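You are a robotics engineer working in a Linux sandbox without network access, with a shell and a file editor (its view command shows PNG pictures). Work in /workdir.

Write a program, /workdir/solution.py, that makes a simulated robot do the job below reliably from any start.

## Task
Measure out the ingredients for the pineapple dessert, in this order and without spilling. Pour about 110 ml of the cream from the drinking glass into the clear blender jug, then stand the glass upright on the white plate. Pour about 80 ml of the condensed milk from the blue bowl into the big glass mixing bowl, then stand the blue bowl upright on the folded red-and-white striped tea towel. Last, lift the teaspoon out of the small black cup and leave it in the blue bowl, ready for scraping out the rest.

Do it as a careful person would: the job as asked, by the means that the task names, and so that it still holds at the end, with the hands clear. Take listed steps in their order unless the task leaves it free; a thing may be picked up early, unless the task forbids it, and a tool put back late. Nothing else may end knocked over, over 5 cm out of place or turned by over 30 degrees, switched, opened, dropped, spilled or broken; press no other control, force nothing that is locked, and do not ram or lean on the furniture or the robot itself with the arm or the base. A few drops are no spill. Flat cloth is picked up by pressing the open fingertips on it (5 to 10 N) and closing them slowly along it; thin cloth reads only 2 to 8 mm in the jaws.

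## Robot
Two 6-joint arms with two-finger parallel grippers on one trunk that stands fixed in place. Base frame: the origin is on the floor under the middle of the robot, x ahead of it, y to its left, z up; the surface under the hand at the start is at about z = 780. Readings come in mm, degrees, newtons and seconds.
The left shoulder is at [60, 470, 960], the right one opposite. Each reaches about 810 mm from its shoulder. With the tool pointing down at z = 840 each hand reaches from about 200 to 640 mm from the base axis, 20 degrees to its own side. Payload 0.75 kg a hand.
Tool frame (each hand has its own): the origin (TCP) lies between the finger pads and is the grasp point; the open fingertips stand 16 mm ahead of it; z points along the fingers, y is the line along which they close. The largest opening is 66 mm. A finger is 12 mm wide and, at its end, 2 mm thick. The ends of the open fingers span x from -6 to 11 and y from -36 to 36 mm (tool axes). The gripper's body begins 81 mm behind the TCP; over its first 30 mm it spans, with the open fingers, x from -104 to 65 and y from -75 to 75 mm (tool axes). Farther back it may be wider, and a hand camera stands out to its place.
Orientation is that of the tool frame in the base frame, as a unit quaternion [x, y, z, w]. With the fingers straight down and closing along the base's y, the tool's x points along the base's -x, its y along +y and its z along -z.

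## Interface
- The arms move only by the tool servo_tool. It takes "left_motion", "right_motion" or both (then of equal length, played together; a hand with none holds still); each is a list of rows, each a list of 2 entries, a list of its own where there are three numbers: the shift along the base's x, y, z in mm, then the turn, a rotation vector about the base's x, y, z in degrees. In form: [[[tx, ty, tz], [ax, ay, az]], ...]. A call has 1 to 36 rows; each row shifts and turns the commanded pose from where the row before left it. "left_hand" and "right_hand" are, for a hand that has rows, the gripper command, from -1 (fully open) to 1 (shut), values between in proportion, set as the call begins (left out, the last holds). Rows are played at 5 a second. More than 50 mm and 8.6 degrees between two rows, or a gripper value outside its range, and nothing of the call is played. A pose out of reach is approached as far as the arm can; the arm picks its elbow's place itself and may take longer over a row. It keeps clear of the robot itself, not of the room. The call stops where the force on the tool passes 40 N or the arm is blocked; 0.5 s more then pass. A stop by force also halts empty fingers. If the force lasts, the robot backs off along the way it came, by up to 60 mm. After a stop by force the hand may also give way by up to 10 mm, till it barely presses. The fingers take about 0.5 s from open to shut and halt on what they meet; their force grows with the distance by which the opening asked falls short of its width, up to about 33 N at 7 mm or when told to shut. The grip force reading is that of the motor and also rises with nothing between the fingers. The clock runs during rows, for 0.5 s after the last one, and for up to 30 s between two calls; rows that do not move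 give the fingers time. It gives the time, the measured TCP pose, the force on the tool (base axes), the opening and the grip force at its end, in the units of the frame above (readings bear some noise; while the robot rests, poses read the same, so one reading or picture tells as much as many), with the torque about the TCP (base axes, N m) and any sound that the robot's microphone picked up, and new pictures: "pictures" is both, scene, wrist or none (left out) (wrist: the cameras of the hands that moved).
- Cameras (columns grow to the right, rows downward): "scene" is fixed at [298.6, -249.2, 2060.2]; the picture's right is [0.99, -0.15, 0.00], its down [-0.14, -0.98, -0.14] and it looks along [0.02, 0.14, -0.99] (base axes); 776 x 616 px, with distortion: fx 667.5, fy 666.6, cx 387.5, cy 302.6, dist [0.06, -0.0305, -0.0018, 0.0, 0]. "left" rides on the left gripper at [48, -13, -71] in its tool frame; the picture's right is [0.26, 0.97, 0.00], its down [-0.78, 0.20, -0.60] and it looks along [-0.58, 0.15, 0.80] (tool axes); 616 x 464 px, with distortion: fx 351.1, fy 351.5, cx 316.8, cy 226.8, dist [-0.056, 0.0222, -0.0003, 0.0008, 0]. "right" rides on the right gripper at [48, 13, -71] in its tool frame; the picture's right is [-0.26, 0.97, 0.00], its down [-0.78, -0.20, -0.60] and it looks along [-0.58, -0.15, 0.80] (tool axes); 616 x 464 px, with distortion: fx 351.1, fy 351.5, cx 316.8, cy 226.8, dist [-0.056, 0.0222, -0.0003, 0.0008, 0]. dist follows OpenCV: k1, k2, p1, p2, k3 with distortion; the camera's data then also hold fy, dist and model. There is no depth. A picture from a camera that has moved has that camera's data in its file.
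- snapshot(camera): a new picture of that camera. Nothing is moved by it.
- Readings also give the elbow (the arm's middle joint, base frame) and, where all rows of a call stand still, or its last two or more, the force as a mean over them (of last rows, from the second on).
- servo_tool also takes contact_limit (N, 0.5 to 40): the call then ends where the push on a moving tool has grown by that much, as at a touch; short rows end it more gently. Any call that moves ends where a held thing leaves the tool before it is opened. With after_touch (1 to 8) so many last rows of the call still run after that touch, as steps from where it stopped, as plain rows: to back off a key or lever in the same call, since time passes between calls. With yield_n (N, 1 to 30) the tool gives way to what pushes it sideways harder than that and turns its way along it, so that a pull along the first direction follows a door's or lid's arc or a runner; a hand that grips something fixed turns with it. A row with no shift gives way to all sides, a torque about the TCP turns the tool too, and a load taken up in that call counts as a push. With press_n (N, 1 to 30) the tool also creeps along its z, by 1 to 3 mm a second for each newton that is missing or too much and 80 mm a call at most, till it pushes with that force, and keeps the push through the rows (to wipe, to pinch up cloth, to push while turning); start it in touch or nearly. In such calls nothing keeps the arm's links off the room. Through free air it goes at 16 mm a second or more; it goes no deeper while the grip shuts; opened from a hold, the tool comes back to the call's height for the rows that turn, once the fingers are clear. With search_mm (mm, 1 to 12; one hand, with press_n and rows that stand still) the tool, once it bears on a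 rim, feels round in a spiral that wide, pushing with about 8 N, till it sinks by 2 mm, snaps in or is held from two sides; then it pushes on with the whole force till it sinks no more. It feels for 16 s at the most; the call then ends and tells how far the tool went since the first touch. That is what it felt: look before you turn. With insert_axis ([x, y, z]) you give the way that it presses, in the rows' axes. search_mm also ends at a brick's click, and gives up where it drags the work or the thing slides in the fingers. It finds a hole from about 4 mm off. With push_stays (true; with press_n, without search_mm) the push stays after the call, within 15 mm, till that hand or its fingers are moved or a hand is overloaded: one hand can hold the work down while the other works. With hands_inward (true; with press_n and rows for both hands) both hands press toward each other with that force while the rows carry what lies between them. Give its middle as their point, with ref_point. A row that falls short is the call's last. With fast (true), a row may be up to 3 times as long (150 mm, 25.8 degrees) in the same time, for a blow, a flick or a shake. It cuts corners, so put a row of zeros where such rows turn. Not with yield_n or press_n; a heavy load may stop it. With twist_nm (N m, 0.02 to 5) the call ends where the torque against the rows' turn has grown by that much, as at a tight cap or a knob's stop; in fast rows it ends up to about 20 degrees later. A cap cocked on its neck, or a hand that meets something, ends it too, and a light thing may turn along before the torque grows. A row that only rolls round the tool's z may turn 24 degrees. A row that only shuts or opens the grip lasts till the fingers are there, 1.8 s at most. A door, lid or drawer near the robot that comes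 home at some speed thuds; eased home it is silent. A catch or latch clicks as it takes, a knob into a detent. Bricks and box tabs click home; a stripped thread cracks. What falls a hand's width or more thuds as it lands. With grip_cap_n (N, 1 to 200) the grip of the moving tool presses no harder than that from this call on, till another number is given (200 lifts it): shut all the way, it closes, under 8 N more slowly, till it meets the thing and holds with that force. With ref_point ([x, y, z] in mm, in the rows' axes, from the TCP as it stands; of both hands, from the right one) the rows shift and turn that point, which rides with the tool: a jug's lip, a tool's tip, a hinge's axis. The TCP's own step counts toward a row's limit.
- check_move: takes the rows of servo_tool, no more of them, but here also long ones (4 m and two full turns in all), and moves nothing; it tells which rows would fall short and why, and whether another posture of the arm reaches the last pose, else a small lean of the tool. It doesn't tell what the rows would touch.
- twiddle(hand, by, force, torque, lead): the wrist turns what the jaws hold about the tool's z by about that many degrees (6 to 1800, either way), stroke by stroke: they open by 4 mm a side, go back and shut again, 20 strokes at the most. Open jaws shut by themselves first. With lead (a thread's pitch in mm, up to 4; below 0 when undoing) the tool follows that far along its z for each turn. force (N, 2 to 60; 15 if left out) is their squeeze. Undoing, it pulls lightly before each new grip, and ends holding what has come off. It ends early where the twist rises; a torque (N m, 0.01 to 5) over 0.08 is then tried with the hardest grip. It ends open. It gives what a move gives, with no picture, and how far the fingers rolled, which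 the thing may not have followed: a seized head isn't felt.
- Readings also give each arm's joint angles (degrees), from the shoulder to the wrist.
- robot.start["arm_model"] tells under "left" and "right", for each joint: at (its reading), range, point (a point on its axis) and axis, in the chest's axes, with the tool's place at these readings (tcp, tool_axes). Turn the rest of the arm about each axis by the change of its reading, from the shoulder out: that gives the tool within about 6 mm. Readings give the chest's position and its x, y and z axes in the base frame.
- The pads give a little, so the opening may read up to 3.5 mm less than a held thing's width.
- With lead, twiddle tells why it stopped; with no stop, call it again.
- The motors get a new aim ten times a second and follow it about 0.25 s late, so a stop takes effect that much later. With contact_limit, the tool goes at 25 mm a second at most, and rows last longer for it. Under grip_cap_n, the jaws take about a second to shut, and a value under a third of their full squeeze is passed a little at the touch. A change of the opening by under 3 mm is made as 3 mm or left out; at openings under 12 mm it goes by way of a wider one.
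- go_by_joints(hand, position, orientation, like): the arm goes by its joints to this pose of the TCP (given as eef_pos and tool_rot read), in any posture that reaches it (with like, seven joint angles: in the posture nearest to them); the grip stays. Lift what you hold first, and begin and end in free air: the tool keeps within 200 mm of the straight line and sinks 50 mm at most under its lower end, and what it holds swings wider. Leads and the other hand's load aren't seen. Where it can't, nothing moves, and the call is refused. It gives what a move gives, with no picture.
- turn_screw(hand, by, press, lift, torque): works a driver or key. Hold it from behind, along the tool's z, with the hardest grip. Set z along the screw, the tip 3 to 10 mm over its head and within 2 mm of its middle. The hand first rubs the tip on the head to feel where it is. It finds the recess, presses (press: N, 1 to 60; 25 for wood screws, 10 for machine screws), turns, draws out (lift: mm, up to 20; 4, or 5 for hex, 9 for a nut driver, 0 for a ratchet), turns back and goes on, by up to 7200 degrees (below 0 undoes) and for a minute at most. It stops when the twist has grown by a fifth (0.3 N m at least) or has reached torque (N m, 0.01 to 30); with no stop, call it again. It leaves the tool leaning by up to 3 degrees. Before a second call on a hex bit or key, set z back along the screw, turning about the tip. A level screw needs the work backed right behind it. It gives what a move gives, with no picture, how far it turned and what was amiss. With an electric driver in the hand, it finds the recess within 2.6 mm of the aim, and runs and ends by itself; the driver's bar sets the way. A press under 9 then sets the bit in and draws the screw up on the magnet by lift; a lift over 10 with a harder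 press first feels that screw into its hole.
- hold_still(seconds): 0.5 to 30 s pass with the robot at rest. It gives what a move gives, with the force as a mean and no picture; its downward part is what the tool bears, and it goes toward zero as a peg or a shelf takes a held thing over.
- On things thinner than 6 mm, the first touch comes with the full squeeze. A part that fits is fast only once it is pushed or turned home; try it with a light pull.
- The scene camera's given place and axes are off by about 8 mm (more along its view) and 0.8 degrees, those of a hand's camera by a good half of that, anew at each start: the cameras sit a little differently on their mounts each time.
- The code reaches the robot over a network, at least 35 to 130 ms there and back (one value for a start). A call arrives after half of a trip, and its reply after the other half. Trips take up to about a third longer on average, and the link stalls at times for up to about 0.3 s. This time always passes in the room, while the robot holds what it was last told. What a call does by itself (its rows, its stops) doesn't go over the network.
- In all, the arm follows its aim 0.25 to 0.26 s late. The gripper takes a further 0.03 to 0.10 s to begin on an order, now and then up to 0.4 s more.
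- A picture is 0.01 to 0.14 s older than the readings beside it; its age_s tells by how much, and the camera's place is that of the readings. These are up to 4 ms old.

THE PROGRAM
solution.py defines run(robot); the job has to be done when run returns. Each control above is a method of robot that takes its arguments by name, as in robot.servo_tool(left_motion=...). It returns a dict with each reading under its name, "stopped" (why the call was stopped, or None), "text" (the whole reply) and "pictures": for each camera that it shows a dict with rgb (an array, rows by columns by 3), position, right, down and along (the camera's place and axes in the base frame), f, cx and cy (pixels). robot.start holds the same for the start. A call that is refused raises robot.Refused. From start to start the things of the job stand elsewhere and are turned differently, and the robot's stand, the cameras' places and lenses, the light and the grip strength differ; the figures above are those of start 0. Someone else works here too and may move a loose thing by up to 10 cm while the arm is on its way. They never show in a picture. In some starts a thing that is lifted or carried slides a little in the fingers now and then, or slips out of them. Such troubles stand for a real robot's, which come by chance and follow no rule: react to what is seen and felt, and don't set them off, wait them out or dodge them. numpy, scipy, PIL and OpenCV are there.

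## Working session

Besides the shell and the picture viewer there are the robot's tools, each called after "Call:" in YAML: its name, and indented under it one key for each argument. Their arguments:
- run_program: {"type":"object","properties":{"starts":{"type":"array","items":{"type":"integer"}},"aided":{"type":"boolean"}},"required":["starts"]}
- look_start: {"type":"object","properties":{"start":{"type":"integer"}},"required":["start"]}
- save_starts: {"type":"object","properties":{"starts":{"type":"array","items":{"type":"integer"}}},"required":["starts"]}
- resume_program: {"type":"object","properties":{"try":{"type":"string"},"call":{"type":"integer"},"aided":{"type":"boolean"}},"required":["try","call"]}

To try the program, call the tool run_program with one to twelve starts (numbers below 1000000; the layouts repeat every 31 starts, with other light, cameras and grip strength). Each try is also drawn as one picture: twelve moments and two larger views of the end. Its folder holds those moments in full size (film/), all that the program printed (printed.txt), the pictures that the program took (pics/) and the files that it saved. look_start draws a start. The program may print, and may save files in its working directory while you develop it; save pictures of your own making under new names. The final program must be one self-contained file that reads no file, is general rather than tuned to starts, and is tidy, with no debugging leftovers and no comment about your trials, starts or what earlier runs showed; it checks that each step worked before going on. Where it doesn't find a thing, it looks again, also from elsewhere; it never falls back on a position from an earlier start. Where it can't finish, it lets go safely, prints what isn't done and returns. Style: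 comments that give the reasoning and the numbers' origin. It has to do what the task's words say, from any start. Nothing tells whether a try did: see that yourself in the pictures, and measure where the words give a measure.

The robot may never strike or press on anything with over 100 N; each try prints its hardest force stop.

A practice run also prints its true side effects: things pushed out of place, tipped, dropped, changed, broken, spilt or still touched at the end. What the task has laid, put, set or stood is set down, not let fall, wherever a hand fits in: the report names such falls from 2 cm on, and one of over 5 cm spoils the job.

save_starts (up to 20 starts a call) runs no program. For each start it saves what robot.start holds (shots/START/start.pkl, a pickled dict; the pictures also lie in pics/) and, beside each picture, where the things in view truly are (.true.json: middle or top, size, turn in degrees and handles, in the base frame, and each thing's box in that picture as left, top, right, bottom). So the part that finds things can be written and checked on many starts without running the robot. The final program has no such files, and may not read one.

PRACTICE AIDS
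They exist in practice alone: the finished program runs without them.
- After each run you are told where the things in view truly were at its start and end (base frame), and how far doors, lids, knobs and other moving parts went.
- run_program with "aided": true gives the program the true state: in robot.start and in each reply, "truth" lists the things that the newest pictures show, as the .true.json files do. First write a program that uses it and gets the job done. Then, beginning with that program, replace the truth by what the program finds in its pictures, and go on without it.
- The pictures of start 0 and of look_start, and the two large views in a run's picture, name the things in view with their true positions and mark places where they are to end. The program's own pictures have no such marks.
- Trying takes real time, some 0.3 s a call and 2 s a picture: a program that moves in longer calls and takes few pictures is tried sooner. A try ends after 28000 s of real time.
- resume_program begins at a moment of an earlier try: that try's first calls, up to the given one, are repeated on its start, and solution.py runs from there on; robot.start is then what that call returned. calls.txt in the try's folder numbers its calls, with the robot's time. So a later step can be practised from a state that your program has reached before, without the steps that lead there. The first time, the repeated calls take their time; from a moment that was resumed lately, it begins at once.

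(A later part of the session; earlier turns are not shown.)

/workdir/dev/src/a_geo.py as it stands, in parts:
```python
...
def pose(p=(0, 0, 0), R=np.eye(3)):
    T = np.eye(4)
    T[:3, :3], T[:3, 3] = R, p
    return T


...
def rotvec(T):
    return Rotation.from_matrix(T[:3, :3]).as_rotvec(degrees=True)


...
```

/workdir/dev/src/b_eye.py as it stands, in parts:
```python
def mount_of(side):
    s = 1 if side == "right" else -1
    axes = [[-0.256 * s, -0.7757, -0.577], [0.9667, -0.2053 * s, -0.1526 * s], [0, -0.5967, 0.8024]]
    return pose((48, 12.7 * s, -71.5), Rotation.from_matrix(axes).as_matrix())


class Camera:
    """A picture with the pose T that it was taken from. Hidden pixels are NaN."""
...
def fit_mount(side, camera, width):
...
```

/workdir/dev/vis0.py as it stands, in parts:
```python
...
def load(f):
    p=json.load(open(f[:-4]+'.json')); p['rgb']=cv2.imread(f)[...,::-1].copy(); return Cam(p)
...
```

```bash
cd /workdir/dev/src; cat d_hand.py e_room.py
```

```text
SIGHT = unit(np.array([0, -0.27, 1]))  # in a hand camera's axes, just clear of the fingertips


class Hand:
    """One arm with its gripper and camera.

    aim is the pose last commanded and reading the pose that the motors report; the soft joints
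    leave the two up to 25 mm apart. lean turns the reading into the fingers' true direction.
    """

    def __init__(self, robot, side):
        self.robot, self.side = robot, side
        self.held = None  # points on what the fingers hold, in the tool frame
        self.lean = np.eye(4)
        self.note(robot.start)
        self.aim = self.reading
        self.mount = fit_mount(side, Camera(robot.start["pictures"][side]), self.width)

    def note(self, reply):
        rotation = Rotation.from_quat(reply[self.side + "_tool_rot"]).as_matrix()
        self.reading = pose(reply[self.side + "_eef_pos"], rotation)
        self.width = reply[self.side + "_width"]
        self.push = reply[self.side + "_ft_force"][2]
        stopped = reply.get("stopped") or ""
        if stopped:
            self.aim = self.reading
        # Empty jaws shut to 0; the thinnest thing held, the bowl's wall, reads 3 mm.
        if self.held is not None and (self.width < 1 or "left the tool" in stopped):
            self.held = None
            raise Dropped(f"the load slipped out of the {self.side} hand")
        if stopped:
            raise Trouble(f"the {self.side} arm stopped: {stopped}")

    @property
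    def at(self):
        return self.reading @ self.lean

    @property
    def up(self):
        """The vertical, in the tool frame."""
        return self.at[2, :3]

    def level_by(self, up):
        """Take the vertical from a liquid's surface; the readings are never 9 degrees off."""
        if angle(up, self.reading[2, :3]) < 9:
            self.lean = turn_onto(up, self.reading[2, :3])

    def play(self, aims, opening=None, still=0):
        """Command these poses, five a second, then rest for `still` rows."""
        steps = [self.aim]
        for aim in aims:
            start = steps[-1]
            shift, rotation = step_between(start, aim)
            n = int(max(norm(shift) / 45, norm(rotation) / 8)) + 1  # a row may be 50 mm and 8.6 degrees
            steps += [stepped(start, shift * (k + 1) / n, rotation * (k + 1) / n) for k in range(n)]
        steps += steps[-1:] * still
        for first in range(0, len(steps) - 1, 36):
            part = steps[first : first + 37]
            order = {self.side + "_motion": [np.array(step_between(a, b)).tolist() for a, b in zip(part, part[1:])]}
            if opening is not None:
                order[self.side + "_hand"] = 1 - 2 * opening / WIDE
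            reply = self.robot.servo_tool(**order)
            self.aim = part[-1]
            self.note(reply)

    def follow(self, poses, **options):
        """Take the fingers through these poses, aiming beyond them by the present sag."""
        shift, rotation = step_between(self.at, self.aim @ self.lean)
        # A lag beyond what the load can explain comes from a contact and must not wind up.
        shift, rotation = unit(shift) * min(norm(shift), 40), unit(rotation) * min(norm(rotation), 9)
        aims = [stepped(T, shift, rotation) @ inv(self.lean) for T in poses]
        self.play(line(self.aim, aims[0], 35) + aims[1:], **options)

    def trace(self, poses, **options):
        """Like follow, but the distance from the first pose fades out on the way."""
        shift, rotation = step_between(poses[0], self.at)
        self.follow([stepped(T, shift * s, rotation * s) for T, s in zip(poses[1:], 1 - eased(len(poses) - 1))], **options)

    def reach(self, goal, pace, within, **options):
        """Go straight to goal and correct until within so many mm and half as many degrees."""
        for _ in range(4):
            self.follow(line(self.at, goal, pace), still=1, **options)
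            shift, rotation = step_between(self.at, goal)
            if norm(shift) < within and norm(rotation) < within / 2:
                break

    def view(self, T, target, distance):
        """The pose, turned like T, that shows target just above the fingertips in the picture."""
        return pose(target - T[:3, :3] @ apply(self.mount, distance * SIGHT), T[:3, :3])

    def close_in(self, T, grip, sight, name):
        """Bring the open fingers round the thing at T in stages, looking again at each.

        grip(back) is the tool's pose in the thing's frame, that far short of the grip;
        sight(T) gives the thing's pose from a new picture. Returns its last pose.
        """
        # Half open, the jaws have 12 mm to spare on each side once they are astride.
        for back, slack in ((55, 25), (30, 12), (0, 12), (0, 9), (0, 7)):
            self.reach(T @ grip(back), 20, 5 if back > 30 else 2, opening=HALF_OPEN)
            T = sight(T)
            miss = norm(step_between(self.at, T @ grip(back))[0])
            log("miss", back, miss, T[:3, 3])
            if miss > slack:
                raise Trouble(f"the {name} is no longer where it was")
            if not back and miss < 3:
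                break
        return T

    def shut_on(self, name, outline):
        self.play([], opening=0, still=6)
        if self.width < 1.5:
            raise Trouble(f"the fingers missed the {name}")
        self.held = outline

    def lower_until_borne(self, depth):
        """Sink in steps of 2.5 mm until something takes the weight, by `depth` mm at most."""
        heights, pushes = [], []
        for _ in range(int(depth / 2.5)):
            self.play([raised(self.aim, -2.5)], still=1)
            heights.append(self.reading[2, 3])
            pushes.append(self.push)
            log("down", self.at[2, 3], self.push, self.aim[2, 3] - self.reading[2, 3])
            # Friction shows as a steady push. A contact adds 1 N a mm with the arm stretched and
            # 5 N a mm with it folded; a soft one shows first in that the hand no longer sinks.
            stalled = len(heights) > 3 and heights[-4] - heights[-1] < 3.5
            if self.push > min(pushes[-6:]) + (4 if stalled else 10):
                return self.play([raised(self.aim, 3)], still=1)

    def release(self):
        """Open in two stages, so that a finger inside a vessel does not shove it."""
        self.held = None
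        for opening in (20, HALF_OPEN):
            if self.width < opening - 3:
                self.play([], opening=opening, still=3)

    def wait(self, seconds):
        self.note(self.robot.hold_still(seconds=seconds))

    def look(self):
        """A picture from the hand's camera, placed in the tool frame, without the fingers."""
        camera = Camera(self.robot.snapshot(camera=self.side)["pictures"][self.side]).placed(self.mount)
        camera.hide(finger_outlines(camera, self.width))
        return camera

    def bulk(self, T):
        """Centres and radii of balls that cover arm, hand and load with the tool at T."""
        balls = hand_balls(self.width)
        elbow = elbow_at(self.side, joints(self.side, T))
        arm = np.vstack([np.linspace(apply(T, -WRIST * Z), elbow, 8), np.linspace(elbow, SHOULDERS[self.side], 8)])
        load = np.empty((0, 3)) if self.held is None else apply(T, self.held)
        return np.vstack([apply(T, balls[:, :3]), arm, load]), np.r_[balls[:, 3], [45] * len(arm), [12] * len(load)]


class Room:
    """Where the things stand, and ways for an empty hand among them."""

    def __init__(self, robot):
        self.robot = robot
        self.hands = {side: Hand(robot, side) for side in SHOULDERS}
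        self.places = {}  # the middle of each thing's top
        self.handle = 0.0  # heading of the jug's handle
        self.scene_error = np.zeros(3)

    def scene(self):
        """A picture from the fixed camera, without the arms and what they hold."""
        camera = Camera(self.robot.snapshot(camera="scene")["pictures"]["scene"]).seen_from(pose(self.scene_error))
        for hand in self.hands.values():
            camera.hide([camera.project(centre + ring(radius + 10, a=AROUND[::8])) for centre, radius in zip(*hand.bulk(hand.at))])
        return camera

    def correct(self, error):
        """The fixed camera's pose is off; shift it, and all it has shown, to agree with a hand."""
        self.scene_error = self.scene_error + error
        self.places = {thing: place - error for thing, place in self.places.items()}

    def spot(self, camera, things, in_view=0.8):
        """Note where the picture shows these things, and return those that it does not show."""
        missing = []
        for thing in things:
            # The whole reach of the arms at first; later a thing can be 10 cm from where it was.
            centre, reach = (self.places[thing], 130) if thing in self.places else (np.array([460, -60, thing.top]), (340, 580))
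            place, score = max((match(camera, pattern, centre, reach, 2, in_view) for pattern in (thing.pattern, thing.filled) if pattern), key=lambda m: m[1])
            log("spot", thing.name, place, score)
            if score < 0.5:
                missing.append(thing)
                continue
            self.places[thing] = place
            if thing is JUG and in_view >= 0.8:
                self.handle = jug_handle(camera, place)
        return missing

    def views(self):
        """Pictures to search: the fixed camera's first, then with an arm elsewhere and through its camera."""
        yield self.scene()
        if all(hand.held is None for hand in self.hands.values()):
            for bearing, hand in product((0, -35, 60), self.hands.values()):
                self.park(hand, bearing)
                cameras = self.scene(), hand.look().seen_from(inv(hand.at))
                self.park(hand)
                yield from cameras

    def survey(self, things):
        for camera in self.views():
            things = self.spot(camera, things)
            if not things:
                return
        raise Unseen("cannot find the " + ", the ".join(thing.name for thing in things))

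    def obstacles(self, *left_out):
        """Upright cylinders (x, y, radius, foot, top), beginning with the table and the robot's stand."""
        solids = [(0, 0, 5000, 0, TABLE), (-1820, 0, 2000, 0, 835)]
        for thing, place in self.places.items():
            if thing in left_out:
                continue
            solids += [(*place[:2], radius, foot, top + place[2] - thing.top) for radius, foot, top in thing.solids]
            if thing is JUG:  # handle and spout
                solids += [(*(place + r * heading(self.handle))[:2], 16, foot, JUG.top) for r, foot in ((108, 880), (85, 860), (-70, 950))]
        return solids

    def travel(self, hand, goal, opening=WIDE):
        """Take an empty hand to goal: up, over with all joints turning evenly, and down."""
        start, goal = hand.aim, goal @ inv(hand.lean)
        ways = []
        for rise, fall in product((0, 50, 100, 160), repeat=2):
            A, B = raised(start, rise), raised(goal, fall)
            if all(joint_room(hand.side, [T]) > 0 for T, height in ((A, rise), (B, fall)) if height):
                way = line(start, A, 35) + swing(hand.side, A, B) + line(B, goal, 35)
                onward = [T for T in way if norm(step_between(start, T)[0]) > 30] + [goal]
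                clear = clearance(hand.side, onward, self.obstacles(), opening)
                ways.append((min(clear, 60) - (rise + fall) / 20, clear, way))
        _, clear, way = max(ways, key=lambda w: w[0])
        log("travel", clear)
        if clear < 0:
            raise Trouble(f"no free way for the {hand.side} hand")
        hand.play(way, opening=opening, still=1)

    def carry(self, hand, goal, obstacles):
        """Take a loaded hand to goal in straight lines: up, over and down, by the way with the most room."""
        start, rotation = hand.at, step_between(hand.at, goal)[1]
        top = max(start[2, 3], goal[2, 3])

        def corners(aside, turned, extra):
            return [raised(T, top + extra - T[2, 3]) for T in (stepped(start, aside, turned * rotation), goal)] + [goal]

        def merit_of(option):
            ends = corners(*option)
            way = [T for A, B in zip([start] + ends, ends) for T in line(A, B, 45)]
            return merit(hand.side, way[1:], obstacles, hand.width, hand.held) - norm(option[0]) / 30 - option[2] / 20

        asides = [np.zeros(3)] + [r * heading(a) for r in (40, 90) for a in range(0, 360, 45)]
        option = max(product(asides, (0, 0.5), (0, 40, 100)), key=merit_of)
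        log("carry", option, merit_of(option))
        for corner in corners(*option):
            if norm(np.r_[step_between(hand.at, corner)]) > 12:
                hand.reach(corner, 16, 12)  # 80 mm/s, eased in and out, hardly stirs a liquid

    def park(self, hand, bearing=35):
        """Fold the arm up, 130 mm above the jug's height and turned outward, off the things."""
        outward = 1 if hand.side == "left" else -1
        self.travel(hand, tool_at(hand.side, [bearing * outward, -15, 95, 0, 100, 0]))

    def withdraw(self, hand):
        """Let go and rise out of whatever the fingers are in, then park."""
        hand.release()
        hand.reach(raised(hand.at, 70), 10, 15)
        self.park(hand)
```

```bash
cd /workdir/dev/src; cat f_portion.py
```

```text
ATTEMPTS = 8


def best_of(options, merit_of, what):
    score, option = max(((merit_of(option), option) for option in options), key=lambda pair: pair[0])
    log("best", what, score, option if np.isscalar(option) else "")
    if score < 3:
        raise Trouble(f"no free way to {what}")
    return option


class Portion:
    """Pours the measure out of a vessel and stands the vessel in its place.

    Both vessels are wider than the jaws open, so they are pinched by the wall.
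    """

    def __init__(self, room, vessel):
        self.room, self.vessel, self.thing = room, vessel, vessel.thing
        self.hand = room.hands[vessel.side]
        self.in_hand = inv(vessel.grip())  # the vessel's pose in the tool frame
        self.level = None  # of the liquid, below the rim
        self.tipped = False  # whether liquid may have left since the level was read
        self.fell = False
        self.keep = None  # ml that are to stay in the vessel
        self.home = None  # where it was taken from
        self.lead = 0.0  # degrees by which the liquid behaves as if tilted farther than read

    @property
    def short(self):
        """Millilitres still to be poured."""
        return self.vessel.volume(self.level) - self.keep

    @property
    def levels(self):
        """Where to look for the level: a narrow range keeps other round edges from passing for it."""
        return (self.level - 4, min(self.level + (45 if self.tipped or self.fell else 4), self.vessel.depths[-1] - 3)) if self.level else (15, 50)

    @property
    def held_at(self):
        return self.hand.at @ self.in_hand

    def best_yaw(self, poses_at, what, *left_out):
        obstacles = self.room.obstacles(self.thing, *left_out)
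        return best_of(self.vessel.yaws, lambda yaw: merit(self.hand.side, poses_at(yaw), obstacles, HALF_OPEN), f"{what} the {self.thing.name}")

    # -- the standing vessel --

    def view_of(self, V, distance):
        """The tool's pose for a look into the vessel."""
        T = V @ self.vessel.grip()
        if not self.vessel.flare:  # only from straight above is all of a steep wall in view
            T = turn_onto((T @ self.hand.mount)[:3, :3] @ SIGHT, -Z) @ T
        return self.hand.view(T, V[:3, 3], distance)

    def handling(self, V):
        """The poses that the hand takes at a standing vessel."""
        grip = self.vessel.grip
        return [V @ grip(), V @ grip(55), raised(V @ grip(), 150), self.view_of(V, self.vessel.look_from)]

    def facing(self):
        """The standing vessel's pose, spun so that its -x is the best side for the fingers."""
        place = self.room.places[self.thing]
        return upright(place, self.best_yaw(lambda yaw: self.handling(upright(place, yaw)), "grip"))

    def sight_standing(self, V, levels=None):
        """Look at the vessel expected at V; returns its pose and the sighting."""
        hand = self.hand
        seen = sight_vessel(self.vessel, hand.look(), inv(hand.at) @ V, hand.up, True, levels)
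        log("standing", seen, self.vessel.volume(seen.level))
        # From above nearly all the rim is in view; with the fingers close they hide over half.
        if seen.rim_share < (0.45 if hand.width > 50 else 0.2):
            raise Unseen(f"cannot make out the {self.thing.name}")
        if seen.pool_share > 0.35:
            hand.level_by(seen.up)
        self.room.places[self.thing] = apply(hand.at, seen.V[:3, 3])
        return upright(self.room.places[self.thing], yaw_of(V)), seen

    def inspect(self):
        """Find the vessel from well above; then read its level from close up till two readings agree."""
        for higher, aside in ((0, 0), (30, 25), (-15, -25)):
            with suppress(Unseen):
                V = self.facing()
                self.room.travel(self.hand, self.view_of(pose(aside * Y) @ V, 290 + higher))
                V, _ = self.sight_standing(V)
                readings = [np.inf]
                for _ in range(4):
                    self.hand.reach(self.view_of(V, self.vessel.look_from + higher), 30, 6)
                    V, seen = self.sight_standing(V, self.levels)
                    if seen.pool_share > 0.35:
                        readings.append(seen.level)
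                        if abs(readings[-1] - readings[-2]) < 0.6:
                            self.level, self.tipped = np.mean(readings[-2:]), False
                            return
            self.room.park(self.hand)
            self.room.spot(self.room.scene(), [self.thing])
        raise Trouble(f"cannot read the level in the {self.thing.name}")

    def locate(self):
        """Inspect the vessel, and learn from it how far the fixed camera is off."""
        room, thing = self.room, self.thing
        for _ in range(4):
            place = room.places[thing]
            self.inspect()
            error, room.places[thing] = (place - room.places[thing]) * [1, 1, 0], place
            if norm(error) < 15:
                return room.correct(error)
            # A large difference may also mean that the vessel has been moved: look once more.
            room.park(self.hand)
            room.survey([thing])
            if norm(room.places[thing] - place) < 6:
                room.correct(error)
        raise Trouble(f"the cameras disagree about the {thing.name}")

    def pick(self):
        hand, vessel, V = self.hand, self.vessel, self.facing()
        self.room.travel(hand, self.view_of(V, vessel.look_from))
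        V = hand.close_in(V, vessel.grip, lambda V: self.sight_standing(V)[0], self.thing.name)
        self.home, self.in_hand = V[:3, 3], inv(vessel.grip())
        hand.shut_on(self.thing.name, apply(self.in_hand, vessel.outline()))
        # The vessel settles in the fingers as they take its weight: see how, and right it.
        self.bring(raised(V, 35), 8, 12)
        self.check_hold()
        self.bring(raised(V, 40), 8, 8)

    # -- the held vessel --

    def bring(self, V, pace, within):
        self.hand.reach(V @ inv(self.in_hand), pace, within)

    def check_hold(self):
        """See how the vessel hangs in the fingers now; returns the level."""
        vessel, hand = self.vessel, self.hand
        for attempt, seconds in enumerate((5, 12, 20)):
            if attempt:  # look against another background
                self.bring(raised(upright(self.held_at[:3, 3], yaw_of(self.held_at)), 15), 4, 8)
            hand.wait(seconds)  # for the liquid to calm down and run off the wall
            seen = sight_vessel(vessel, hand.look(), self.in_hand, hand.up, False, self.levels)
            log("held", seen, vessel.volume(seen.level), -apply(inv(seen.V), 16 * Z)[2])
            # The fingers and the picture's border leave 15 to 40 % of the rim and 30 to 50 % of the shore in view.
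            if seen.rim_share > 0.11 and seen.pool_share > 0.27:
                self.in_hand = squared(seen.V)
                hand.held = apply(self.in_hand, vessel.outline())
                return seen.level
        raise Unseen(f"cannot see how the {self.thing.name} hangs")

    def check_overlap(self):
        if -apply(inv(self.in_hand), 16 * Z)[2] < self.vessel.least_overlap:
            raise Trouble(f"the {self.thing.name} has slid too far out of the fingers")

    def carry(self, V):
        self.room.carry(self.hand, V @ inv(self.in_hand), self.room.obstacles(self.thing))

    def uncovering(self, target):
        """The nearest pose of the held vessel that leaves the fixed camera a free view of target."""
        V, place = upright(self.held_at[:3, 3], yaw_of(self.held_at)), self.room.places[target]
        eye, obstacles = np.array(self.room.robot.start["pictures"]["scene"]["position"]), self.room.obstacles(self.thing)

        def merit_of(shift):
            T = pose(shift) @ V @ inv(self.in_hand)
            centres, radii = self.hand.bulk(T)
            scale = (eye[2] - place[2]) / (eye[2] - centres[:, 2])
            free = (norm(eye + (centres - eye) * scale[:, None] - place, axis=1) - radii * scale).min() - target.radius
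            return min(merit(self.hand.side, [T], obstacles, 5, self.hand.held), 30, free + 10) - norm(shift) / 30

        shifts = [r * heading(a) + h * Z for r in (90, 140, 190, 240, 290) for a in range(0, 360, 30) for h in (0, 70)]
        return pose(best_of(shifts, merit_of, f"uncover the {target.name}")) @ V

    def hover(self, target, plan):
        """Carry the vessel to the pose that plan() gives, and make sure that target is still below."""
        room = self.room
        room.spot(room.scene(), [thing for thing in room.places if thing not in (self.thing, GLASS)])
        for _ in range(4):
            place, goal = room.places[target], plan()
            self.carry(goal)
            if room.spot(room.scene(), [target], target.in_view):
                self.carry(self.uncovering(target))
                room.survey([target])
            if norm(room.places[target] - place) < 10:
                self.carry(goal)
                return goal
        raise Trouble(f"the {target.name} does not stay in place")

    # -- pouring --

    def pouring_pose(self, yaw, tilt):
        """The lip just short of the receiver's middle, the vessel's lowest point 32 mm over its rim."""
        vessel = self.vessel
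        V = turn(Z, yaw + vessel.lip) @ turn(Y, tilt) @ pose(-vessel.rim * X) @ turn(Z, -vessel.lip)
        lowest = apply(V, vessel.outline())[:, 2].min()
        return pose(self.room.places[vessel.receiver] - 5 * heading(yaw + vessel.lip) + (32 - lowest) * Z) @ V

    def plan_pouring(self):
        tilts = np.linspace(0, self.vessel.tilt_keeping(self.keep) + 4, 6)
        yaw = self.best_yaw(lambda yaw: [self.pouring_pose(yaw, tilt) @ inv(self.in_hand) for tilt in tilts], "tilt")
        return self.pouring_pose(yaw, 0)

    def tip(self, yaw, tilt):
        """Tilt about the lip, let the liquid run off and right the vessel; returns the tilt read."""
        vessel, hand = self.vessel, self.hand

        def sweep(start, end, pace, lift=0):
            shares = np.r_[0, eased(int(abs(end - start) / pace * np.pi / 2) + 1)]
            hand.trace([raised(self.pouring_pose(yaw, start + (end - start) * s), lift * s) @ inv(self.in_hand) for s in shares], still=1)

        # Briskly while nothing can run yet, then at 5 degrees a second, and the last 2 by feedback.
        dry = min(vessel.tilt_keeping(vessel.volume(self.level)), tilt) - 8
        self.bring(self.pouring_pose(yaw, 0), 8, 4)
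        sweep(0, dry, 3)
        self.bring(self.pouring_pose(yaw, dry), 6, 4)
        sweep(dry, tilt - 2, 1)
        for _ in range(4):
            V = self.held_at
            rest = tilt - angle(V[:3, 2], Z)
            if rest < 0.15:
                break
            lip = pose(apply(V, vessel.rim * heading(vessel.lip)))
            hand.follow([lip @ turn(unit(np.cross(Z, V[:3, 2])), rest * s) @ inv(lip) @ hand.at for s in eased(3)], still=2)
        hand.wait(vessel.run_off)
        reached = angle(self.held_at[:3, 2], Z)
        sweep(tilt, 0, 3, lift=15)
        self.bring(self.pouring_pose(yaw, 0), 8, 4)
        return reached

    def pour(self):
        """Pour in stages, since too much cannot be taken back; each stage calibrates the next."""
        vessel = self.vessel
        self.check_overlap()
        yaw = yaw_of(self.hover(vessel.receiver, self.plan_pouring))
        self.check_hold()
        for reserve in (3.5, 1.3, 0.4, 0.2, 0, 0):  # degrees; a degree is 4 to 10 ml
            if self.short < 4.5:
                break
            self.check_overlap()
            before = self.short
            self.tipped = True
            reached = self.tip(yaw, vessel.tilt_keeping(self.keep) - reserve - self.lead)
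            self.hand.wait(24)  # the film on the wall looks like the pool until it has run down
            self.level, self.tipped = self.check_hold(), False
            lead = vessel.tilt_keeping(vessel.volume(self.level)) - reached if before - self.short > 3 else self.lead - 2
            self.lead = np.clip(lead, -9, 9)
            log("stage", reached, "poured", before - self.short, "short", self.short, "lead", self.lead)

    # -- setting down --

    def plan_standing(self, place, *stand):
        """The vessel's pose 60 mm over where it is to stand with its rim at place."""

        def poses_at(yaw):
            V = upright(place, yaw)
            return [raised(V, height) @ inv(self.in_hand) for height in (0, 60)] + self.handling(V)

        return raised(upright(place, self.best_yaw(poses_at, "set down", *stand)), 60)

    def set_down(self, above):
        """From the pose `above` down until the vessel stands; then let go and rise along the wall."""
        hand, grip = self.hand, self.vessel.grip
        with suppress(Unseen):
            self.check_hold()
        self.bring(raised(above, -40), 8, 3)
        hand.lower_until_borne(55)
        self.room.places[self.thing] = self.held_at[:3, 3]
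        hand.release()
        hand.reach(hand.at @ inv(grip()) @ grip(60), 10, 12)

    def stand(self):
        vessel = self.vessel

        def plan():
            return self.plan_standing(np.r_[self.room.places[vessel.stand][:2], vessel.stand_z + vessel.height], vessel.stand)

        self.set_down(self.hover(vessel.stand, plan))

    def recover(self):
        """After any trouble: put the vessel back if it is still held, and clear the hand."""
        if self.hand.held is not None:
            above = self.plan_standing(self.home, self.vessel.stand)
            self.carry(above)
            self.set_down(above)
        self.room.withdraw(self.hand)
        self.room.spot(self.room.scene(), [self.thing])

    def on_stand(self):
        room, stand = self.room, self.vessel.stand
        room.park(self.hand)
        camera = room.scene()
        camera.hide([camera.project(room.places[self.thing] + self.vessel.outline())])
        room.spot(camera, [stand], 0.3)
        return norm((room.places[self.thing] - room.places[stand])[:2]) < 35

    def take_stock(self):
        """Read the level of the standing vessel; the first reading sets how much is to stay in it."""
        vessel = self.vessel
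        if self.keep is None:
            self.room.survey([self.thing, vessel.receiver, vessel.stand])
            self.locate()
            self.keep = vessel.volume(self.level) - vessel.millilitres
        else:
            short, splashed = self.short, self.fell and not self.tipped
            self.inspect()
            log("RESULT", self.thing.name, vessel.millilitres - short, vessel.millilitres - self.short)
            if splashed:  # what has left the vessel in a fall is not in the receiver
                self.keep -= max(short - self.short, 0)
        self.fell = False

    def run(self):
        vessel, troubled = self.vessel, False
        for _ in range(ATTEMPTS):
            try:
                if troubled:
                    self.recover()
                troubled = False
                self.take_stock()
                if self.short < 0.1 * vessel.millilitres and self.on_stand():
                    print(f"Poured {vessel.millilitres - self.short:.0f} ml from the {self.thing.name}.")
                    return
                self.pick()
                if self.short > 4.5:
                    self.pour()
                self.stand()
            except Trouble as trouble:
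                print(f"Trying again: {trouble}.")
                troubled = True
                if isinstance(trouble, Dropped):  # it has landed somewhere below; the cameras tell where
                    self.fell, self.room.places[self.thing] = True, np.r_[self.held_at[:2, 3], self.thing.top]
        raise Trouble(f"too many attempts with the {self.thing.name}")
```

```bash
cd /workdir/dev/src; cat g_spoon.py y_run.py z_dbg.py; cd ..; cat build.sh mt.py br.sh reg.py reg2.py util.py
```

```text
class Teaspoon:
    """Lifts the teaspoon out of the cup and leaves it in the blue bowl."""

    def __init__(self, room, bowl):
        self.room, self.bowl, self.hand = room, bowl, bowl.hand

    def obstacles(self):
        """As the room's, but the cup without the space kept for the spoon."""
        return self.room.obstacles(CUP) + [(*self.room.places[CUP][:2], *CUP.solids[0])]

    def find(self, fell_at):
        """The spoon's pose: leaning in the cup or, after a fall, perhaps lying on the table."""
        self.room.survey([CUP])
        self.room.spot(self.room.scene(), [PAN, MIXING_BOWL, JUG])
        cup = self.room.places[CUP]
        for camera in self.room.views():
            # In the cup its head lies 16 mm beyond the middle and 51 mm below the rim.
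            score, S = find_spoon(camera, [spoon_pose(cup - 16 * heading(b) - 51 * Z, b, 40) for b in range(0, 360, 4)], 12, 2)
            if score < 0.6 and fell_at is not None:
                score, S = find_spoon(camera, [spoon_pose(fell_at - 70 * heading(b), b, -4) for b in range(0, 360, 6)], 200, 3)
            log("find", score, S[:3, 3], -S[:3, 2] * DEG)
            if score >= 0.6:
                return S
        raise Unseen("cannot find the teaspoon")

    def sight(self, S, reach=20):
        camera = self.hand.look().seen_from(inv(self.hand.at))
        score, S = find_spoon(camera, [swung(S, b) for b in range(-12, 13, 4)], reach, 1.5)
        if score < 0.55:
            raise Unseen("cannot make out the teaspoon")
        S = fit_spoon(camera, S)
        log("spoon", score, S[:3, 3], -S[:3, 2] * DEG)
        return S

    def pick(self, S):
        """Pinch the handle by its edges and draw the spoon out; returns its pose in the tool frame."""
        hand, lying = self.hand, S[2, 3] < TABLE + 30
        if lying:  # from above, the fingertips 8 mm short of the table
            grips = [pose(30 * Z) @ turn(Y, -pitch) @ turn(Z, flip) @ pose(-22 * Z) for pitch in range(60, 121, 15) for flip in (0, 180)]
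        else:  # steeper than the handle to clear the mixing bowl, and rolled about it where reach is short
            grips = [pose((-2, 0, 17)) @ turn(Z, roll) @ turn(Y, -pitch) for pitch in range(20, 41, 5) for roll in range(-20, 21, 10)]
        out = 80 * Z - 30 * S[:3, 2] * [1, 1, 0]  # up and a little back, so that the head leaves the cup's far wall

        def view(G):
            return hand.view(S @ G @ turn(Y, 15), apply(S, 20 * Z), 200)

        def merit_of(G):
            poses = [view(G), S @ G @ pose(-55 * Z), S @ G, pose(out) @ S @ G]
            return merit(hand.side, poses, self.obstacles(), HALF_OPEN) - 20 * abs(G[0, 1]) - 10 * abs(G[0, 2])

        G = best_of(grips, merit_of, "grip the teaspoon")
        log("grip", rotvec(G))
        self.room.travel(hand, view(G))
        S = hand.close_in(self.sight(S, 60), lambda back: G @ pose(-back * Z), self.sight, "teaspoon")
        if lying:
            hand.lower_until_borne(25)
        in_hand = inv(hand.at) @ S
        hand.shut_on("teaspoon", apply(in_hand, SPOON))
        hand.reach(pose(out) @ hand.at, 10, 10)
        return in_hand

    def sight_bowl(self):
        """Note where the bowl stands now, and return the picture in the bowl's frame."""
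        hand, camera = self.hand, self.hand.look()
        seen = sight_vessel(MILK, camera, inv(hand.at) @ pose(self.room.places[BOWL]), hand.up, True)
        log("standing", seen, apply(hand.at, seen.V[:3, 3]))
        if seen.rim_share < 0.25:
            raise Unseen("cannot make out the blue bowl")
        self.room.places[BOWL] = apply(hand.at, seen.V[:3, 3])
        return camera.seen_from(seen.V)

    def lay(self, in_hand):
        """Lay the head on the bowl's floor and the handle on its rim."""
        hand, room = self.hand, self.room

        def laid(bearing, slope):
            # 3 mm over the floor and 13 mm beyond its middle; at 28 degrees the handle just clears the rim.
            return spoon_pose(room.places[BOWL] - 13 * heading(bearing) - 51 * Z, bearing, slope) @ inv(in_hand)

        def merit_of(option):
            T = laid(*option)
            turning = np.abs(joints(hand.side, T) - joints(hand.side, hand.at)).max()
            return merit(hand.side, [raised(T, 75), T, T @ pose(-50 * Z)], room.obstacles(BOWL, TOWEL), 50) - (option[1] - 28) - max(turning - 90, 0) / 2

        for _ in range(3):
            place, option = room.places[BOWL], best_of(product(range(0, 360, 10), (28, 32, 36)), merit_of, "lay down the teaspoon")
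            log("lay", option)
            room.carry(hand, raised(laid(*option), 75), self.obstacles())
            self.sight_bowl()
            if norm(room.places[BOWL] - place) < 25:
                break
        for height in (40, 12):
            hand.reach(raised(laid(*option), height), 10, 4)
            with suppress(Unseen):  # close up, only the near half of the rim is in the picture
                self.sight_bowl()
        hand.reach(laid(*option), 6, 4)
        hand.release()
        hand.play([], opening=50, still=2)
        hand.reach(raised(hand.at @ pose(-50 * Z), 25), 10, 15)

    def in_bowl(self):
        self.room.travel(self.hand, self.bowl.view_of(self.bowl.facing(), MILK.look_from))
        return crosses_rim(self.sight_bowl())

    def run(self):
        hand, fell_at = self.hand, None
        for _ in range(ATTEMPTS):
            try:
                if hand.held is None:
                    if fell_at is not None and self.in_bowl():
                        return self.room.park(hand)
                    self.room.park(hand)
                    in_hand = self.pick(self.find(fell_at))
                self.lay(in_hand)
            except Trouble as trouble:
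                print(f"Trying again: {trouble}.")
                if isinstance(trouble, Dropped):
                    fell_at = np.r_[hand.at[:2, 3], TABLE]
                if hand.held is None:
                    self.room.withdraw(hand)
                else:
                    hand.reach(raised(hand.at, 40), 10, 15)
                    self.room.spot(self.room.scene(), [BOWL], BOWL.in_view)
            else:
                fell_at = np.r_[hand.at[:2, 3], TABLE]
        raise Trouble("too many attempts with the teaspoon")


def run(robot):
    room = Room(robot)
    cream, milk = Portion(room, CREAM), Portion(room, MILK)
    steps = [
        ("pouring the cream into the jug and standing the glass on the plate", cream),
        ("pouring the condensed milk into the mixing bowl and standing the blue bowl on the towel", milk),
        ("leaving the teaspoon in the blue bowl", Teaspoon(room, milk)),
    ]
    try:
        for hand in room.hands.values():
            room.park(hand)
        room.survey(THINGS)
        room.spot(room.scene(), [PAN])
        while steps:
            steps[0][1].run()
            steps.pop(0)
        print("Done.")
    except (Trouble, robot.Refused) as trouble:
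        print(f"Stopped: {trouble}.")
        for hand in room.hands.values():
            with suppress(Trouble):
                if hand.held is not None:
                    hand.lower_until_borne(350)
            with suppress(Trouble):
                room.withdraw(hand)
        for description, _ in steps:
            print(f"Not done: {description}.")


# ---------------- development hooks ----------------
import pickle as _pickle, traceback as _tb, sys as _sys
np.set_printoptions(precision=1, suppress=True, linewidth=220)
_LOG = []; _NOTES = []
def _fmt(a):
    if isinstance(a, (float, np.floating)): return '%.2f' % a
    if isinstance(a, Sighting): return 'p %s ax %s lev %.2f up %s share %.2f %.2f' % (a.V[:3, 3], a.V[:3, 2] * DEG, a.level, a.up * DEG, a.rim_share, a.pool_share)
    if isinstance(a, (list, tuple)): return '[' + ' '.join(map(_fmt, a)) + ']'
    return str(a)
def log(*a):
    print('#%d' % len(_LOG), *map(_fmt, a)); _NOTES.append((len(_LOG), a[0], [x.__dict__ if isinstance(x, Sighting) else x for x in a[1:]]))
class _Proxy:
    def __init__(s, robot): s._r = robot; s.start = robot.start; s.Refused = robot.Refused; s._keep('start', {}, robot.start)
    def _keep(s, name, kw, r):
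        f = _sys._getframe(2); where = []
        while f and f.f_code.co_name not in ('run', '<module>'): where.append(f.f_code.co_name); f = f.f_back
        e = {k: v for k, v in r.items() if k != 'pictures'}
        e['pictures'] = {c: dict(p, rgb=cv2.imencode('.png', p['rgb'])[1]) for c, p in (r.get('pictures') or {}).items()}
        _LOG.append(dict(call=name, kw=kw, reply=e, where='<'.join(where)))
        if r.get('stopped'): print('#%d STOPPED' % len(_LOG), r['stopped'])
        for l in r.get('text', '').split('\n'):
            if 'sound' in l or 'reach' in l: print('#%d' % len(_LOG), l[:200])
    def __getattr__(s, name):
        def call(**kw):
            r = getattr(s._r, name)(**kw); s._keep(name, kw, r); return r
        return call
_run = run
def run(robot):
    try: _run(_Proxy(robot))
    except Exception: _tb.print_exc(file=_sys.stdout)
    _pickle.dump((_LOG, _NOTES), open('log.pkl', 'wb'))
#!/bin/bash
cd /workdir/dev; cat src/[a-y]_*.py $@ src/z_dbg.py > ../solution.py; python3 -c "import ast;ast.parse(open('../solution.py').read())"
from util import *
ims=[]
for k,ids in (('018_start0',(1,164)),('018_start12',(1,39)),('017_start3',(1,26))):
    for s in shots(k):
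        if s.side=='right' and s.i in ids:
            c=camof(s,False); print(k,s.i,s.width,s.M[:3,3]-mount_of('right')[:3,3],rotvec(inv(mount_of('right'))@s.M),c.f,c.centre,np.array(c.dist)*100)
            im=draw(c,[np.vstack([np.linspace(a,b,25) for a,b in zip(P,P[1:])]) for P in on_fingers(FINGER,s.width)],1.5)
            ims.append(im)
sheet('s.jpg',ims,2,.85)
#!/bin/bash
# brief log: run, from, to
grep -vE " (down|travel|best|spot) " /workdir/runs/$1/printed.txt | awk -v a=${2:-0} -v b=${3:-9999} '{ if ($1 ~ /^#/) {n=substr($1,2)+0}; if (n>=a && n<=b) print }' | sed -E 's/ up \[[^]]*\]//; s/ lev 0.00//; s/ 0.00 (333.01|475.13)//; s/\[ +/[/g; s/ +/ /g' | cut -c1-150
# regression of the vessel estimator on recorded pictures
from util import *
import util, multiprocessing as mp
NAME={'right':'drinking glass','left':'blue bowl'}
def cases(k):
    out=[]
    for s in shots(k):
        for n in s.notes:
            if n[0] in('standing','held') and isinstance(n[1][0],dict): out.append((k,s,n[0],n[1][0]))
    return out
def work(k):
    rng=np.random.default_rng(1); res=[]; lean={'left':np.eye(4),'right':np.eye(4)}; inh={}
    for k,s,kind,d in cases(k):
        v=CREAM if s.side=='right' else MILK; t=s.truth.get(NAME[s.side]); t0=time.time(); up=(s.T@lean[s.side])[2,:3]
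        if kind=='standing':
            if t: c=np.array(t['centre'])+[0,0,v.height/2]; V=inv(s.T@lean[s.side])@pose(c+rng.uniform(-5,5,3))
            else: V=d['V']
            gauge=s.width>60 and 'sight_bowl' not in s.where
            r=sight_vessel(v,camof(s),V,up,True,(0,99) if gauge else None); inh[s.side]=inv(v.grip())
            if gauge and r.pool_share>.4 and r.rim_share>.5: lean[s.side]=turn_onto(r.up,s.T[2,:3])
        else:
            r=sight_vessel(v,camof(s),inh.get(s.side,inv(v.grip())),up,False,(0,99))
            if r.rim_share>.18 and r.pool_share>.22: inh[s.side]=squared(r.V)
        err=apply(s.T,r.V[:3,3])-np.array(t['centre'])-[0,0,v.height/2] if t else np.zeros(3)
        res.append(dict(k=k,i=s.i,side=s.side,kind=kind,r=r.__dict__,err=err,dup=(r.up-up)*DEG,lean=rotvec(lean[s.side]),rng=norm(r.V[:3,3]-s.M[:3,3]),t=time.time()-t0,w=s.width))
    return res
if __name__=='__main__':
    with mp.Pool(2) as p: R=sum(p.map(work,sys.argv[1:],1),[])
    pickle.dump(R,open('reg.pkl','wb'))
    for e in R:
        r=e['r']; v=CREAM if e['side']=='right' else MILK
        print(e['k'][2:].replace('start',''),e['i'],e['side'][0],e['kind'][:4],'%3.0f'%e['rng'],'err',e['err'].round(),'sh %.2f %.2f'%(r['rim_share'],r['pool_share']),('lev %.1f'%r['level']+' dup %s'%e['dup']) if r['level'] else '',('p %s ax %s'%(r['V'][:3,3],r['V'][:3,2]*DEG)) if e['kind']=='held' else '')
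    print('time',np.mean([e['t'] for e in R]))
# held pictures: chain as in the program; the true level is the next standing reading or the last
from util import *
import util, multiprocessing as mp
def work(k):
    LOG,NOTES=pickle.load(open(rundir(k)+'/log.pkl','rb'))
    shut=[i+1 for i,e in enumerate(LOG) if 'shut_on' in e['where']]; tips=[i+1 for i,e in enumerate(LOG) if e['where'].startswith('wait<tip')]
    S=[(s,n[0],n[1][0]) for s in shots(k) for n in s.notes if n[0] in('standing','held') and isinstance(n[1][0],dict)]
    res=[]; lev={}; last=0; lean={'left':np.eye(4),'right':np.eye(4)}; read=0
    gauges=[(s.i,s.side,d['level']) for s,kind,d in S if kind=='standing' and d['level'] and d['pool_share']>.45 and norm(d['V'][:3,3]-s.M[:3,3])<(215 if s.side=='right' else 300)]
    for s,kind,d in S:
        v=CREAM if s.side=='right' else MILK
        if kind=='standing':
            if d['level'] and d['pool_share']>.45:
                if angle(d['up'],s.T[2,:3])<9: lean[s.side]=turn_onto(d['up'],s.T[2,:3])
                lev[s.side]=d['level']; read=s.i
            continue
        if any(last<i<s.i for i in shut): inh=inv(v.grip())
        last=s.i; tipped=any(read<i<s.i for i in tips); L=lev[s.side]; up=(s.T@lean[s.side])[2,:3]; t0=time.time()
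        r=sight_vessel(v,camof(s),inh,up,False,(L-4,min(L+(45 if tipped else 4),v.depths[-1]-3)))
        ok=r.rim_share>.4 and r.pool_share>.6
        if ok:
            inh=squared(r.V)
            if tipped: lev[s.side]=r.level; read=s.i
        near=[g for g in gauges if g[1]==s.side and not any(min(g[0],s.i)<i<max(g[0],s.i) for i in tips)]
        true=np.median([g[2] for g in near]) if near else np.nan
        res.append(dict(k=k,i=s.i,side=s.side,kind=kind,r=r.__dict__,true=true,ok=ok,where=s.where.replace('look<check_hold<','')[:8],dup=(r.up-up)*DEG,t=time.time()-t0))
    return res
if __name__=='__main__':
    with mp.Pool(2) as p: R=sum(p.map(work,sys.argv[1:],1),[])
    pickle.dump(R,open('reg.pkl','wb'))
    for e in R:
        r=e['r']; z=r['V'][:3,2]
        print(e['k'][1:].replace('_start','_'),e['i'],e['side'][0],e['where'][:4],'%.0f %.0f %.0f p %.0f s %.0f L %.1f e %.1f sh %.2f %.2f'%(*r['V'][:3,3],np.arctan2(z[0],-z[2])*DEG,np.arcsin(z[1])*DEG,r['level'],r['level']-e['true'],r['rim_share'],r['pool_share']),'' if e['ok'] else 'XX')
    for side in('right','left'):
        E=[e for e in R if e['side']==side]; d=np.array([e['r']['level']-e['true'] for e in E if e['ok']])
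        print('SUM',side,len(E),'rejected',sum(not e['ok'] for e in E),'level error mean %.2f sd %.2f max %.1f'%(np.nanmean(d),np.nanstd(d),np.nanmax(np.abs(d))),'time %.2f'%np.mean([e['t'] for e in E]))
import glob,pickle,json,sys,time
exec(''.join(open(f).read() for f in sorted(glob.glob('/workdir/dev/src/[a-y]_*.py'))))
np.set_printoptions(precision=1,suppress=True,linewidth=220)
def log(*a): pass
def rundir(k): return sorted(glob.glob(f'/workdir/runs/{k}*' if '_' not in k else f'/workdir/runs/{k}'))[0]
def unpic(p): return dict(p,rgb=cv2.imdecode(p['rgb'],1))
class Shot: pass
def shots(k):
    LOG,NOTES=pickle.load(open(rundir(k)+'/log.pkl','rb')); st=LOG[0]['reply']
    M={s:fit_mount(s,Camera(unpic(st['pictures'][s])),st[s+'_width']) for s in('left','right')}; out=[]; last=st
    for i,e in enumerate(LOG):
        r=e['reply']
        if 'time_s' in r: last=r
        for c,p in r['pictures'].items():
            s=Shot(); s.i=i+1; s.side=c; s.where=e['where']; s.pic=p; s.t=last['time_s']; s.last=last; s.truth={t['name']:t for t in r.get('truth',[])}
            s.notes=[n[1:] for n in NOTES if n[0]==i+1]
            if c!='scene':
                s.T=pose(last[c+'_eef_pos'],Rotation.from_quat(last[c+'_tool_rot']).as_matrix()); s.width=last[c+'_width']; s.M=M[c]
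            out.append(s)
    return out
def camof(s,hide=True):
    c=Camera(unpic(s.pic))
    if s.side=='scene': return c
    c=c.placed(s.M)
    if hide: c.hide(finger_outlines(c,s.width))
    return c
def draw(cam,curves=(),sc=1,text=''):
    im=cv2.resize(np.nan_to_num(cam.rgb,nan=60).astype(np.uint8),None,fx=sc,fy=sc,interpolation=cv2.INTER_CUBIC)
    cols=[(255,0,0),(0,255,0),(255,0,255),(255,255,0),(0,0,255)]
    for i,c in enumerate(curves):
        uv=cam.project(c) if c.shape[-1]==3 else c
        for u,v in uv:
            if np.isfinite(u) and abs(u)<5000 and abs(v)<5000: cv2.circle(im,(int(round((u+.5)*sc-.5)),int(round((v+.5)*sc-.5))),1,cols[i%5],-1)
    cv2.putText(im,text,(5,im.shape[0]-10),0,.7,(255,255,0),2)
    return im
def sheet(f,ims,n,sc=1):
    h,w=ims[0].shape[:2]
    ims=[cv2.resize(i,(int(w*sc),int(h*sc)),interpolation=cv2.INTER_AREA if sc<1 else cv2.INTER_CUBIC) for i in ims]
    while len(ims)%n: ims.append(ims[0]*0)
    cv2.imwrite(f,np.vstack([np.hstack(ims[i:i+n]) for i in range(0,len(ims),n)])[...,::-1],[cv2.IMWRITE_JPEG_QUALITY,92])
def overlay(s,v,d,hide=False,sc=1):
    c=camof(s,hide).seen_from(d['V']); u=d['up']@d['V'][:3,:3]
    return draw(c,[ring(v.rim,0,AROUND[::2])]+([v.shore(d['level'],-u[:2]/u[2],AROUND[::2])] if d['level'] else []),sc,'#%d %.1f'%(s.i,d['level']))
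```

```bash
cd /workdir/dev; ls /workdir/shots | wc -l; ls /workdir/runs | tail -30; cat > mt2.py <<'E'
from util import *
for k in range(40):
    st=pickle.load(open(f'/workdir/shots/{k}/start.pkl','rb')); o=[]
    for side in('left','right'):
        p=st['pictures'][side]; c=Camera(p); M=fit_mount(side,c,st[side+'_width'])
        T=pose(st[side+'_eef_pos'],Rotation.from_quat(st[side+'_tool_rot']).as_matrix()); G=inv(T)@c.T
        o+=[M[:3,3]-mount_of(side)[:3,3],rotvec(inv(mount_of(side))@M),'given',G[:3,3]-mount_of(side)[:3,3],'|']
    print(k,*o)
E
python3 mt2.py
```

```text
40
003_start1
004_start1
005_start1
006_start1
007_start1
008_start1
009_start1
009_start2
010_start3
011_start3
012_start3
013_start3
014_start3
014_start4
015_start3
016_start1
016_start3
016_start8
017_start0
017_start1
017_start12
017_start16
017_start3
017_start7
018_start0
018_start1
018_start12
018_start16
018_start3
018_start7
0 [-0.1 -0.8 -6.9] [ 0.1 -0.1  0.3] given [-0.   0.5  0.6] | [-2.2 -8.9  9.9] [ 0.4  1.1 -1.1] given [ 0.7 -0.5 -0.2] |
1 [ 0.2 -0.3 -3.2] [ 0.1  0.6 -0.3] given [-0.5 -0.2  0.1] | [ 1.9 -5.4 -5.4] [-0.4 -0.4  0.2] given [ 0.4  0.5 -0.2] |
2 [ 7.5 -4.2 -7.5] [-0.1  0.6  0.4] given [-1.   0.9  2.3] | [-1.5 -3.2  0.2] [ 0.6 -0.1 -0.2] given [ 0.4 -0.7 -0.2] |
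3 [-0.9  0.6  4.6] [ 0.5 -0.1 -0.1] given [-0.5  0.2  0.4] | [2.7 0.9 0.5] [0.  0.  0.2] given [ 0.7  0.3 -0.2] |
4 [ 3.6 -3.4 -3. ] [-0.1  0.2  0.1] given [-0.3 -0.1  0.4] | [ 0.2 -0.  -0.9] [-0.3 -0.2  0.5] given [ 0.2  0.5 -0.4] |
5 [-5.9  2.3 -0.7] [ 0.4 -0.1  0.1] given [0.6 0.  0.5] | [ 1.1  3.6 -2.7] [-0.2 -0.6  0.1] given [-0.2 -0.4 -0. ] |
6 [0.3 3.5 7. ] [ 0.   0.1 -0.3] given [ 0.7 -0.   0.3] | [-0.5  4.8 -0.2] [ 0.4 -0.   0.5] given [-0.6 -0.8 -0.5] |
7 [0.6 4.  0.7] [-0.1  0.2 -0.1] given [0.5 0.3 0.1] | [-2.1 -0.7 -5.9] [-0.1 -0.4  0.5] given [ 0.3 -0.5 -0.3] |
8 [-5.6 -2.1  6.3] [-0.2  0.  -0.2] given [-0.2 -0.6 -0. ] | [-0.9 -1.1  0.5] [ 0.2 -0.2  0.2] given [-0.3  0.6 -0.5] |
9 [ 3.6 -3.4 -1.1] [-0.4  0.5  0.1] given [ 0.2 -0.6  0.1] | [-4.3 -1.9  2.9] [-0.4 -0.4 -0.3] given [-0.1  0.1 -0.4] |
10 [-1.1  3.6  2.4] [ 0.2  0.5 -0. ] given [-0.1 -0.4  0.3] | [-1.5  1.  -4.2] [-0.2 -0.3  0.2] given [-0.2  1.  -0.3] |
11 [ 5.4 -1.3 -3. ] [ 0.5  0.8 -0.3] given [0.5 0.4 0. ] | [ 0.5 -2.2  3.2] [0.5 0.1 0.1] given [ 0.2 -0.6 -0.3] |
12 [-1.   1.4  1.1] [-0.4 -0.1 -0.5] given [-0.3  0.   0.2] | [-3.9  0.7  3.1] [ 0.1 -0.5  0. ] given [ 0.   1.  -0.3] |
13 [ 0.7 -2.3 -2.9] [-0.   0.4 -0.2] given [0.7 0.1 0.3] | [-5.4 -0.8  4.1] [ 0.4 -0.2  0.1] given [-0.4 -0.5 -0.5] |
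14 [ 3.3 -5.  -1.9] [ 0.1  0.1 -0.1] given [0.2 0.1 0.3] | [ 3.4 -7.4  1.1] [ 0.1  1.4 -1. ] given [ 0.1 -0.5 -0.3] |
15 [-4.4  2.8  5.8] [-0.3  0.1  0.1] given [-0.1  0.4  0.2] | [ 7.2  3.8 -2.8] [-0.2 -0.1 -0.1] given [ 1.  -0.1 -0.4] |
16 [ 2.3 -2.   1.3] [-0.1  0.2  0.1] given [-0.3  0.2  0.3] | [-1.4 -3.5  0.7] [ 0.   0.1 -0.1] given [ 0.3  0.8 -0.4] |
17 [ 4.1 -2.6 -1.6] [ 0.2  0.3 -0.2] given [-0.2  0.4  0.2] | [ 7.5  1.8 -8.2] [-0.  -0.1 -0. ] given [0.1 0.1 0.1] |
18 [ 1.4  3.8 -1.3] [-0.2  0.6 -0.6] given [0.3 0.6 0.2] | [-7.5 -2.1  8.3] [-0.1 -0.2 -0.7] given [-0.  -0.6 -0.7] |
19 [ 3.9 -1.9 -6.9] [-0.2  0.6  0. ] given [0.1 0.2 0.1] | [0.3 2.1 2.3] [ 0.4 -0.5  0.4] given [ 0.4 -0.6 -0.4] |
20 [-3.7  0.6  5.9] [-0.2  0.4  0.3] given [ 0.5 -0.6  0.2] | [-4.9 -0.6  0.9] [ 0.2 -0.5  0.1] given [-1.2 -0.1 -0.3] |
21 [-0.3  2.9  1.7] [0.1 0.6 0.2] given [ 0.1 -0.5 -0. ] | [-1.7  2.1 -2.2] [ 0.2 -0.1  0.3] given [-0.6  0.1 -0.4] |
22 [-6.8  0.7  8.1] [-0.1  0.3 -0. ] given [ 0.  -0.1  0.2] | [1.4 4.3 5.7] [-0.1 -0.2  0.2] given [ 0.1  0.3 -0.3] |
23 [-2.  -9.4  2.2] [ 0.2  0.2 -0.2] given [ 0.1 -0.7  0.3] | [-4.  -3.3  0.3] [-0.2 -0.4  0.2] given [-0.5  0.2 -0.7] |
24 [ 1.8 -2.5 -0.1] [0.2 0.2 0.3] given [0.4 0.3 0.3] | [ 2.8  2.2 -2.4] [ 0.1 -0.4  0.1] given [-0.2 -0.5 -0.2] |
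25 [-1.7 -0.5 -1.6] [-0.   0.2 -0.3] given [0.2 0.2 0. ] | [-2.2 -0.2  9.4] [ 0.  -0.1  0. ] given [ 0.4 -0.3 -0.4] |
26 [ 4.4 -1.2 -1.1] [-0.3  0.3 -0.5] given [-0.  -0.5  0.1] | [-3.6  3.1  1. ] [ 0.6 -0.1  0. ] given [-0.6  0.2 -0.5] |
27 [-2.6  1.6  1.3] [-0.1  0.4  0.1] given [ 0.4 -0.1  0.3] | [ 8.2 -0.6 -3.2] [-0.2 -0.4  0.3] given [-0.3 -0.6 -0.3] |
28 [-3.1 -2.5 -2.7] [ 0.3  0.3 -0.2] given [ 0.8 -0.3 -0.2] | [-2.4 -2.2  2.5] [-0.6 -0.6  0.4] given [-0.6 -0.4 -0.6] |
29 [ 0.2  0.  -2.7] [ 0.2 -0.   0.2] given [ 0.3 -0.3  0.1] | [ 2.  -5.3 -2. ] [-0.2  0.3  0.3] given [-0.7 -0.  -0.2] |
30 [-4.1 -0.8  8.8] [0.1 0.2 0. ] given [-0.1  0.5  0.2] | [-3.5  0.2 -1.1] [-0.1 -0.4  0.3] given [ 1.  -0.2 -0.2] |
31 [ 3.8 -1.1 -7.8] [-0.1 -0.  -0.2] given [0.5 0.1 0.4] | [ 1.6 -0.2 -9. ] [ 0.  -0.3  0. ] given [-0.6 -0.2 -0.2] |
32 [ 9.  -0.6 -6.6] [-0.3  0.4 -0.3] given [ 0.5 -0.4 -0. ] | [ 4.   0.2 -8.6] [-0.1 -0.1 -0.1] given [-0.7 -0.2 -0.5] |
33 [ 0.7  0.  -4.9] [-0.   0.1 -0.1] given [ 0.2 -0.2  0.3] | [-1.8 -2.1  8.8] [-0.3 -0.2  0.1] given [-0.3 -0.6 -0.3] |
34 [-4.7  4.5  1.5] [-0.3  0.5 -0.4] given [ 0.3 -0.4  0.3] | [-6.4 -0.7  5. ] [-0.1 -0.4 -0. ] given [-0.6  0.  -0.6] |
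35 [ 0.1 -1.2  2.6] [-0.2  0.8  0.1] given [0.6 0.2 0.3] | [-2.1  2.2  6.4] [-0.1 -0.3 -0. ] given [-0.  -0.6 -0.3] |
36 [-8.7 -3.2  7.3] [0.6 0.2 0.4] given [-0.2 -0.1  0.4] | [ 3.8 -2.5 -1.1] [0.5 0.1 0.5] given [-0.   0.8 -0.2] |
37 [ 0.6  0.2 -7.4] [-0.   0.3 -0.1] given [ 0.2 -0.5  0.1] | [ 1.6 -1.5  6.7] [-0.  -0.1 -0. ] given [-0.4 -0.1 -0.5] |
38 [ 4.8 -3.1 -0.3] [-0.2  0.6 -0.2] given [ 0.5 -0.   0.3] | [-5.4 -3.1  8. ] [-0.5 -0.4  0.4] given [-0.1 -0.6 -0.4] |
39 [-2.6  1.4  3.6] [-0.3  0.1  0.3] given [ 0.1 -0.7  0.3] | [2.1 5.2 2. ] [0.2 0.1 0.7] given [-0.6  0.6 -0.4] |
```

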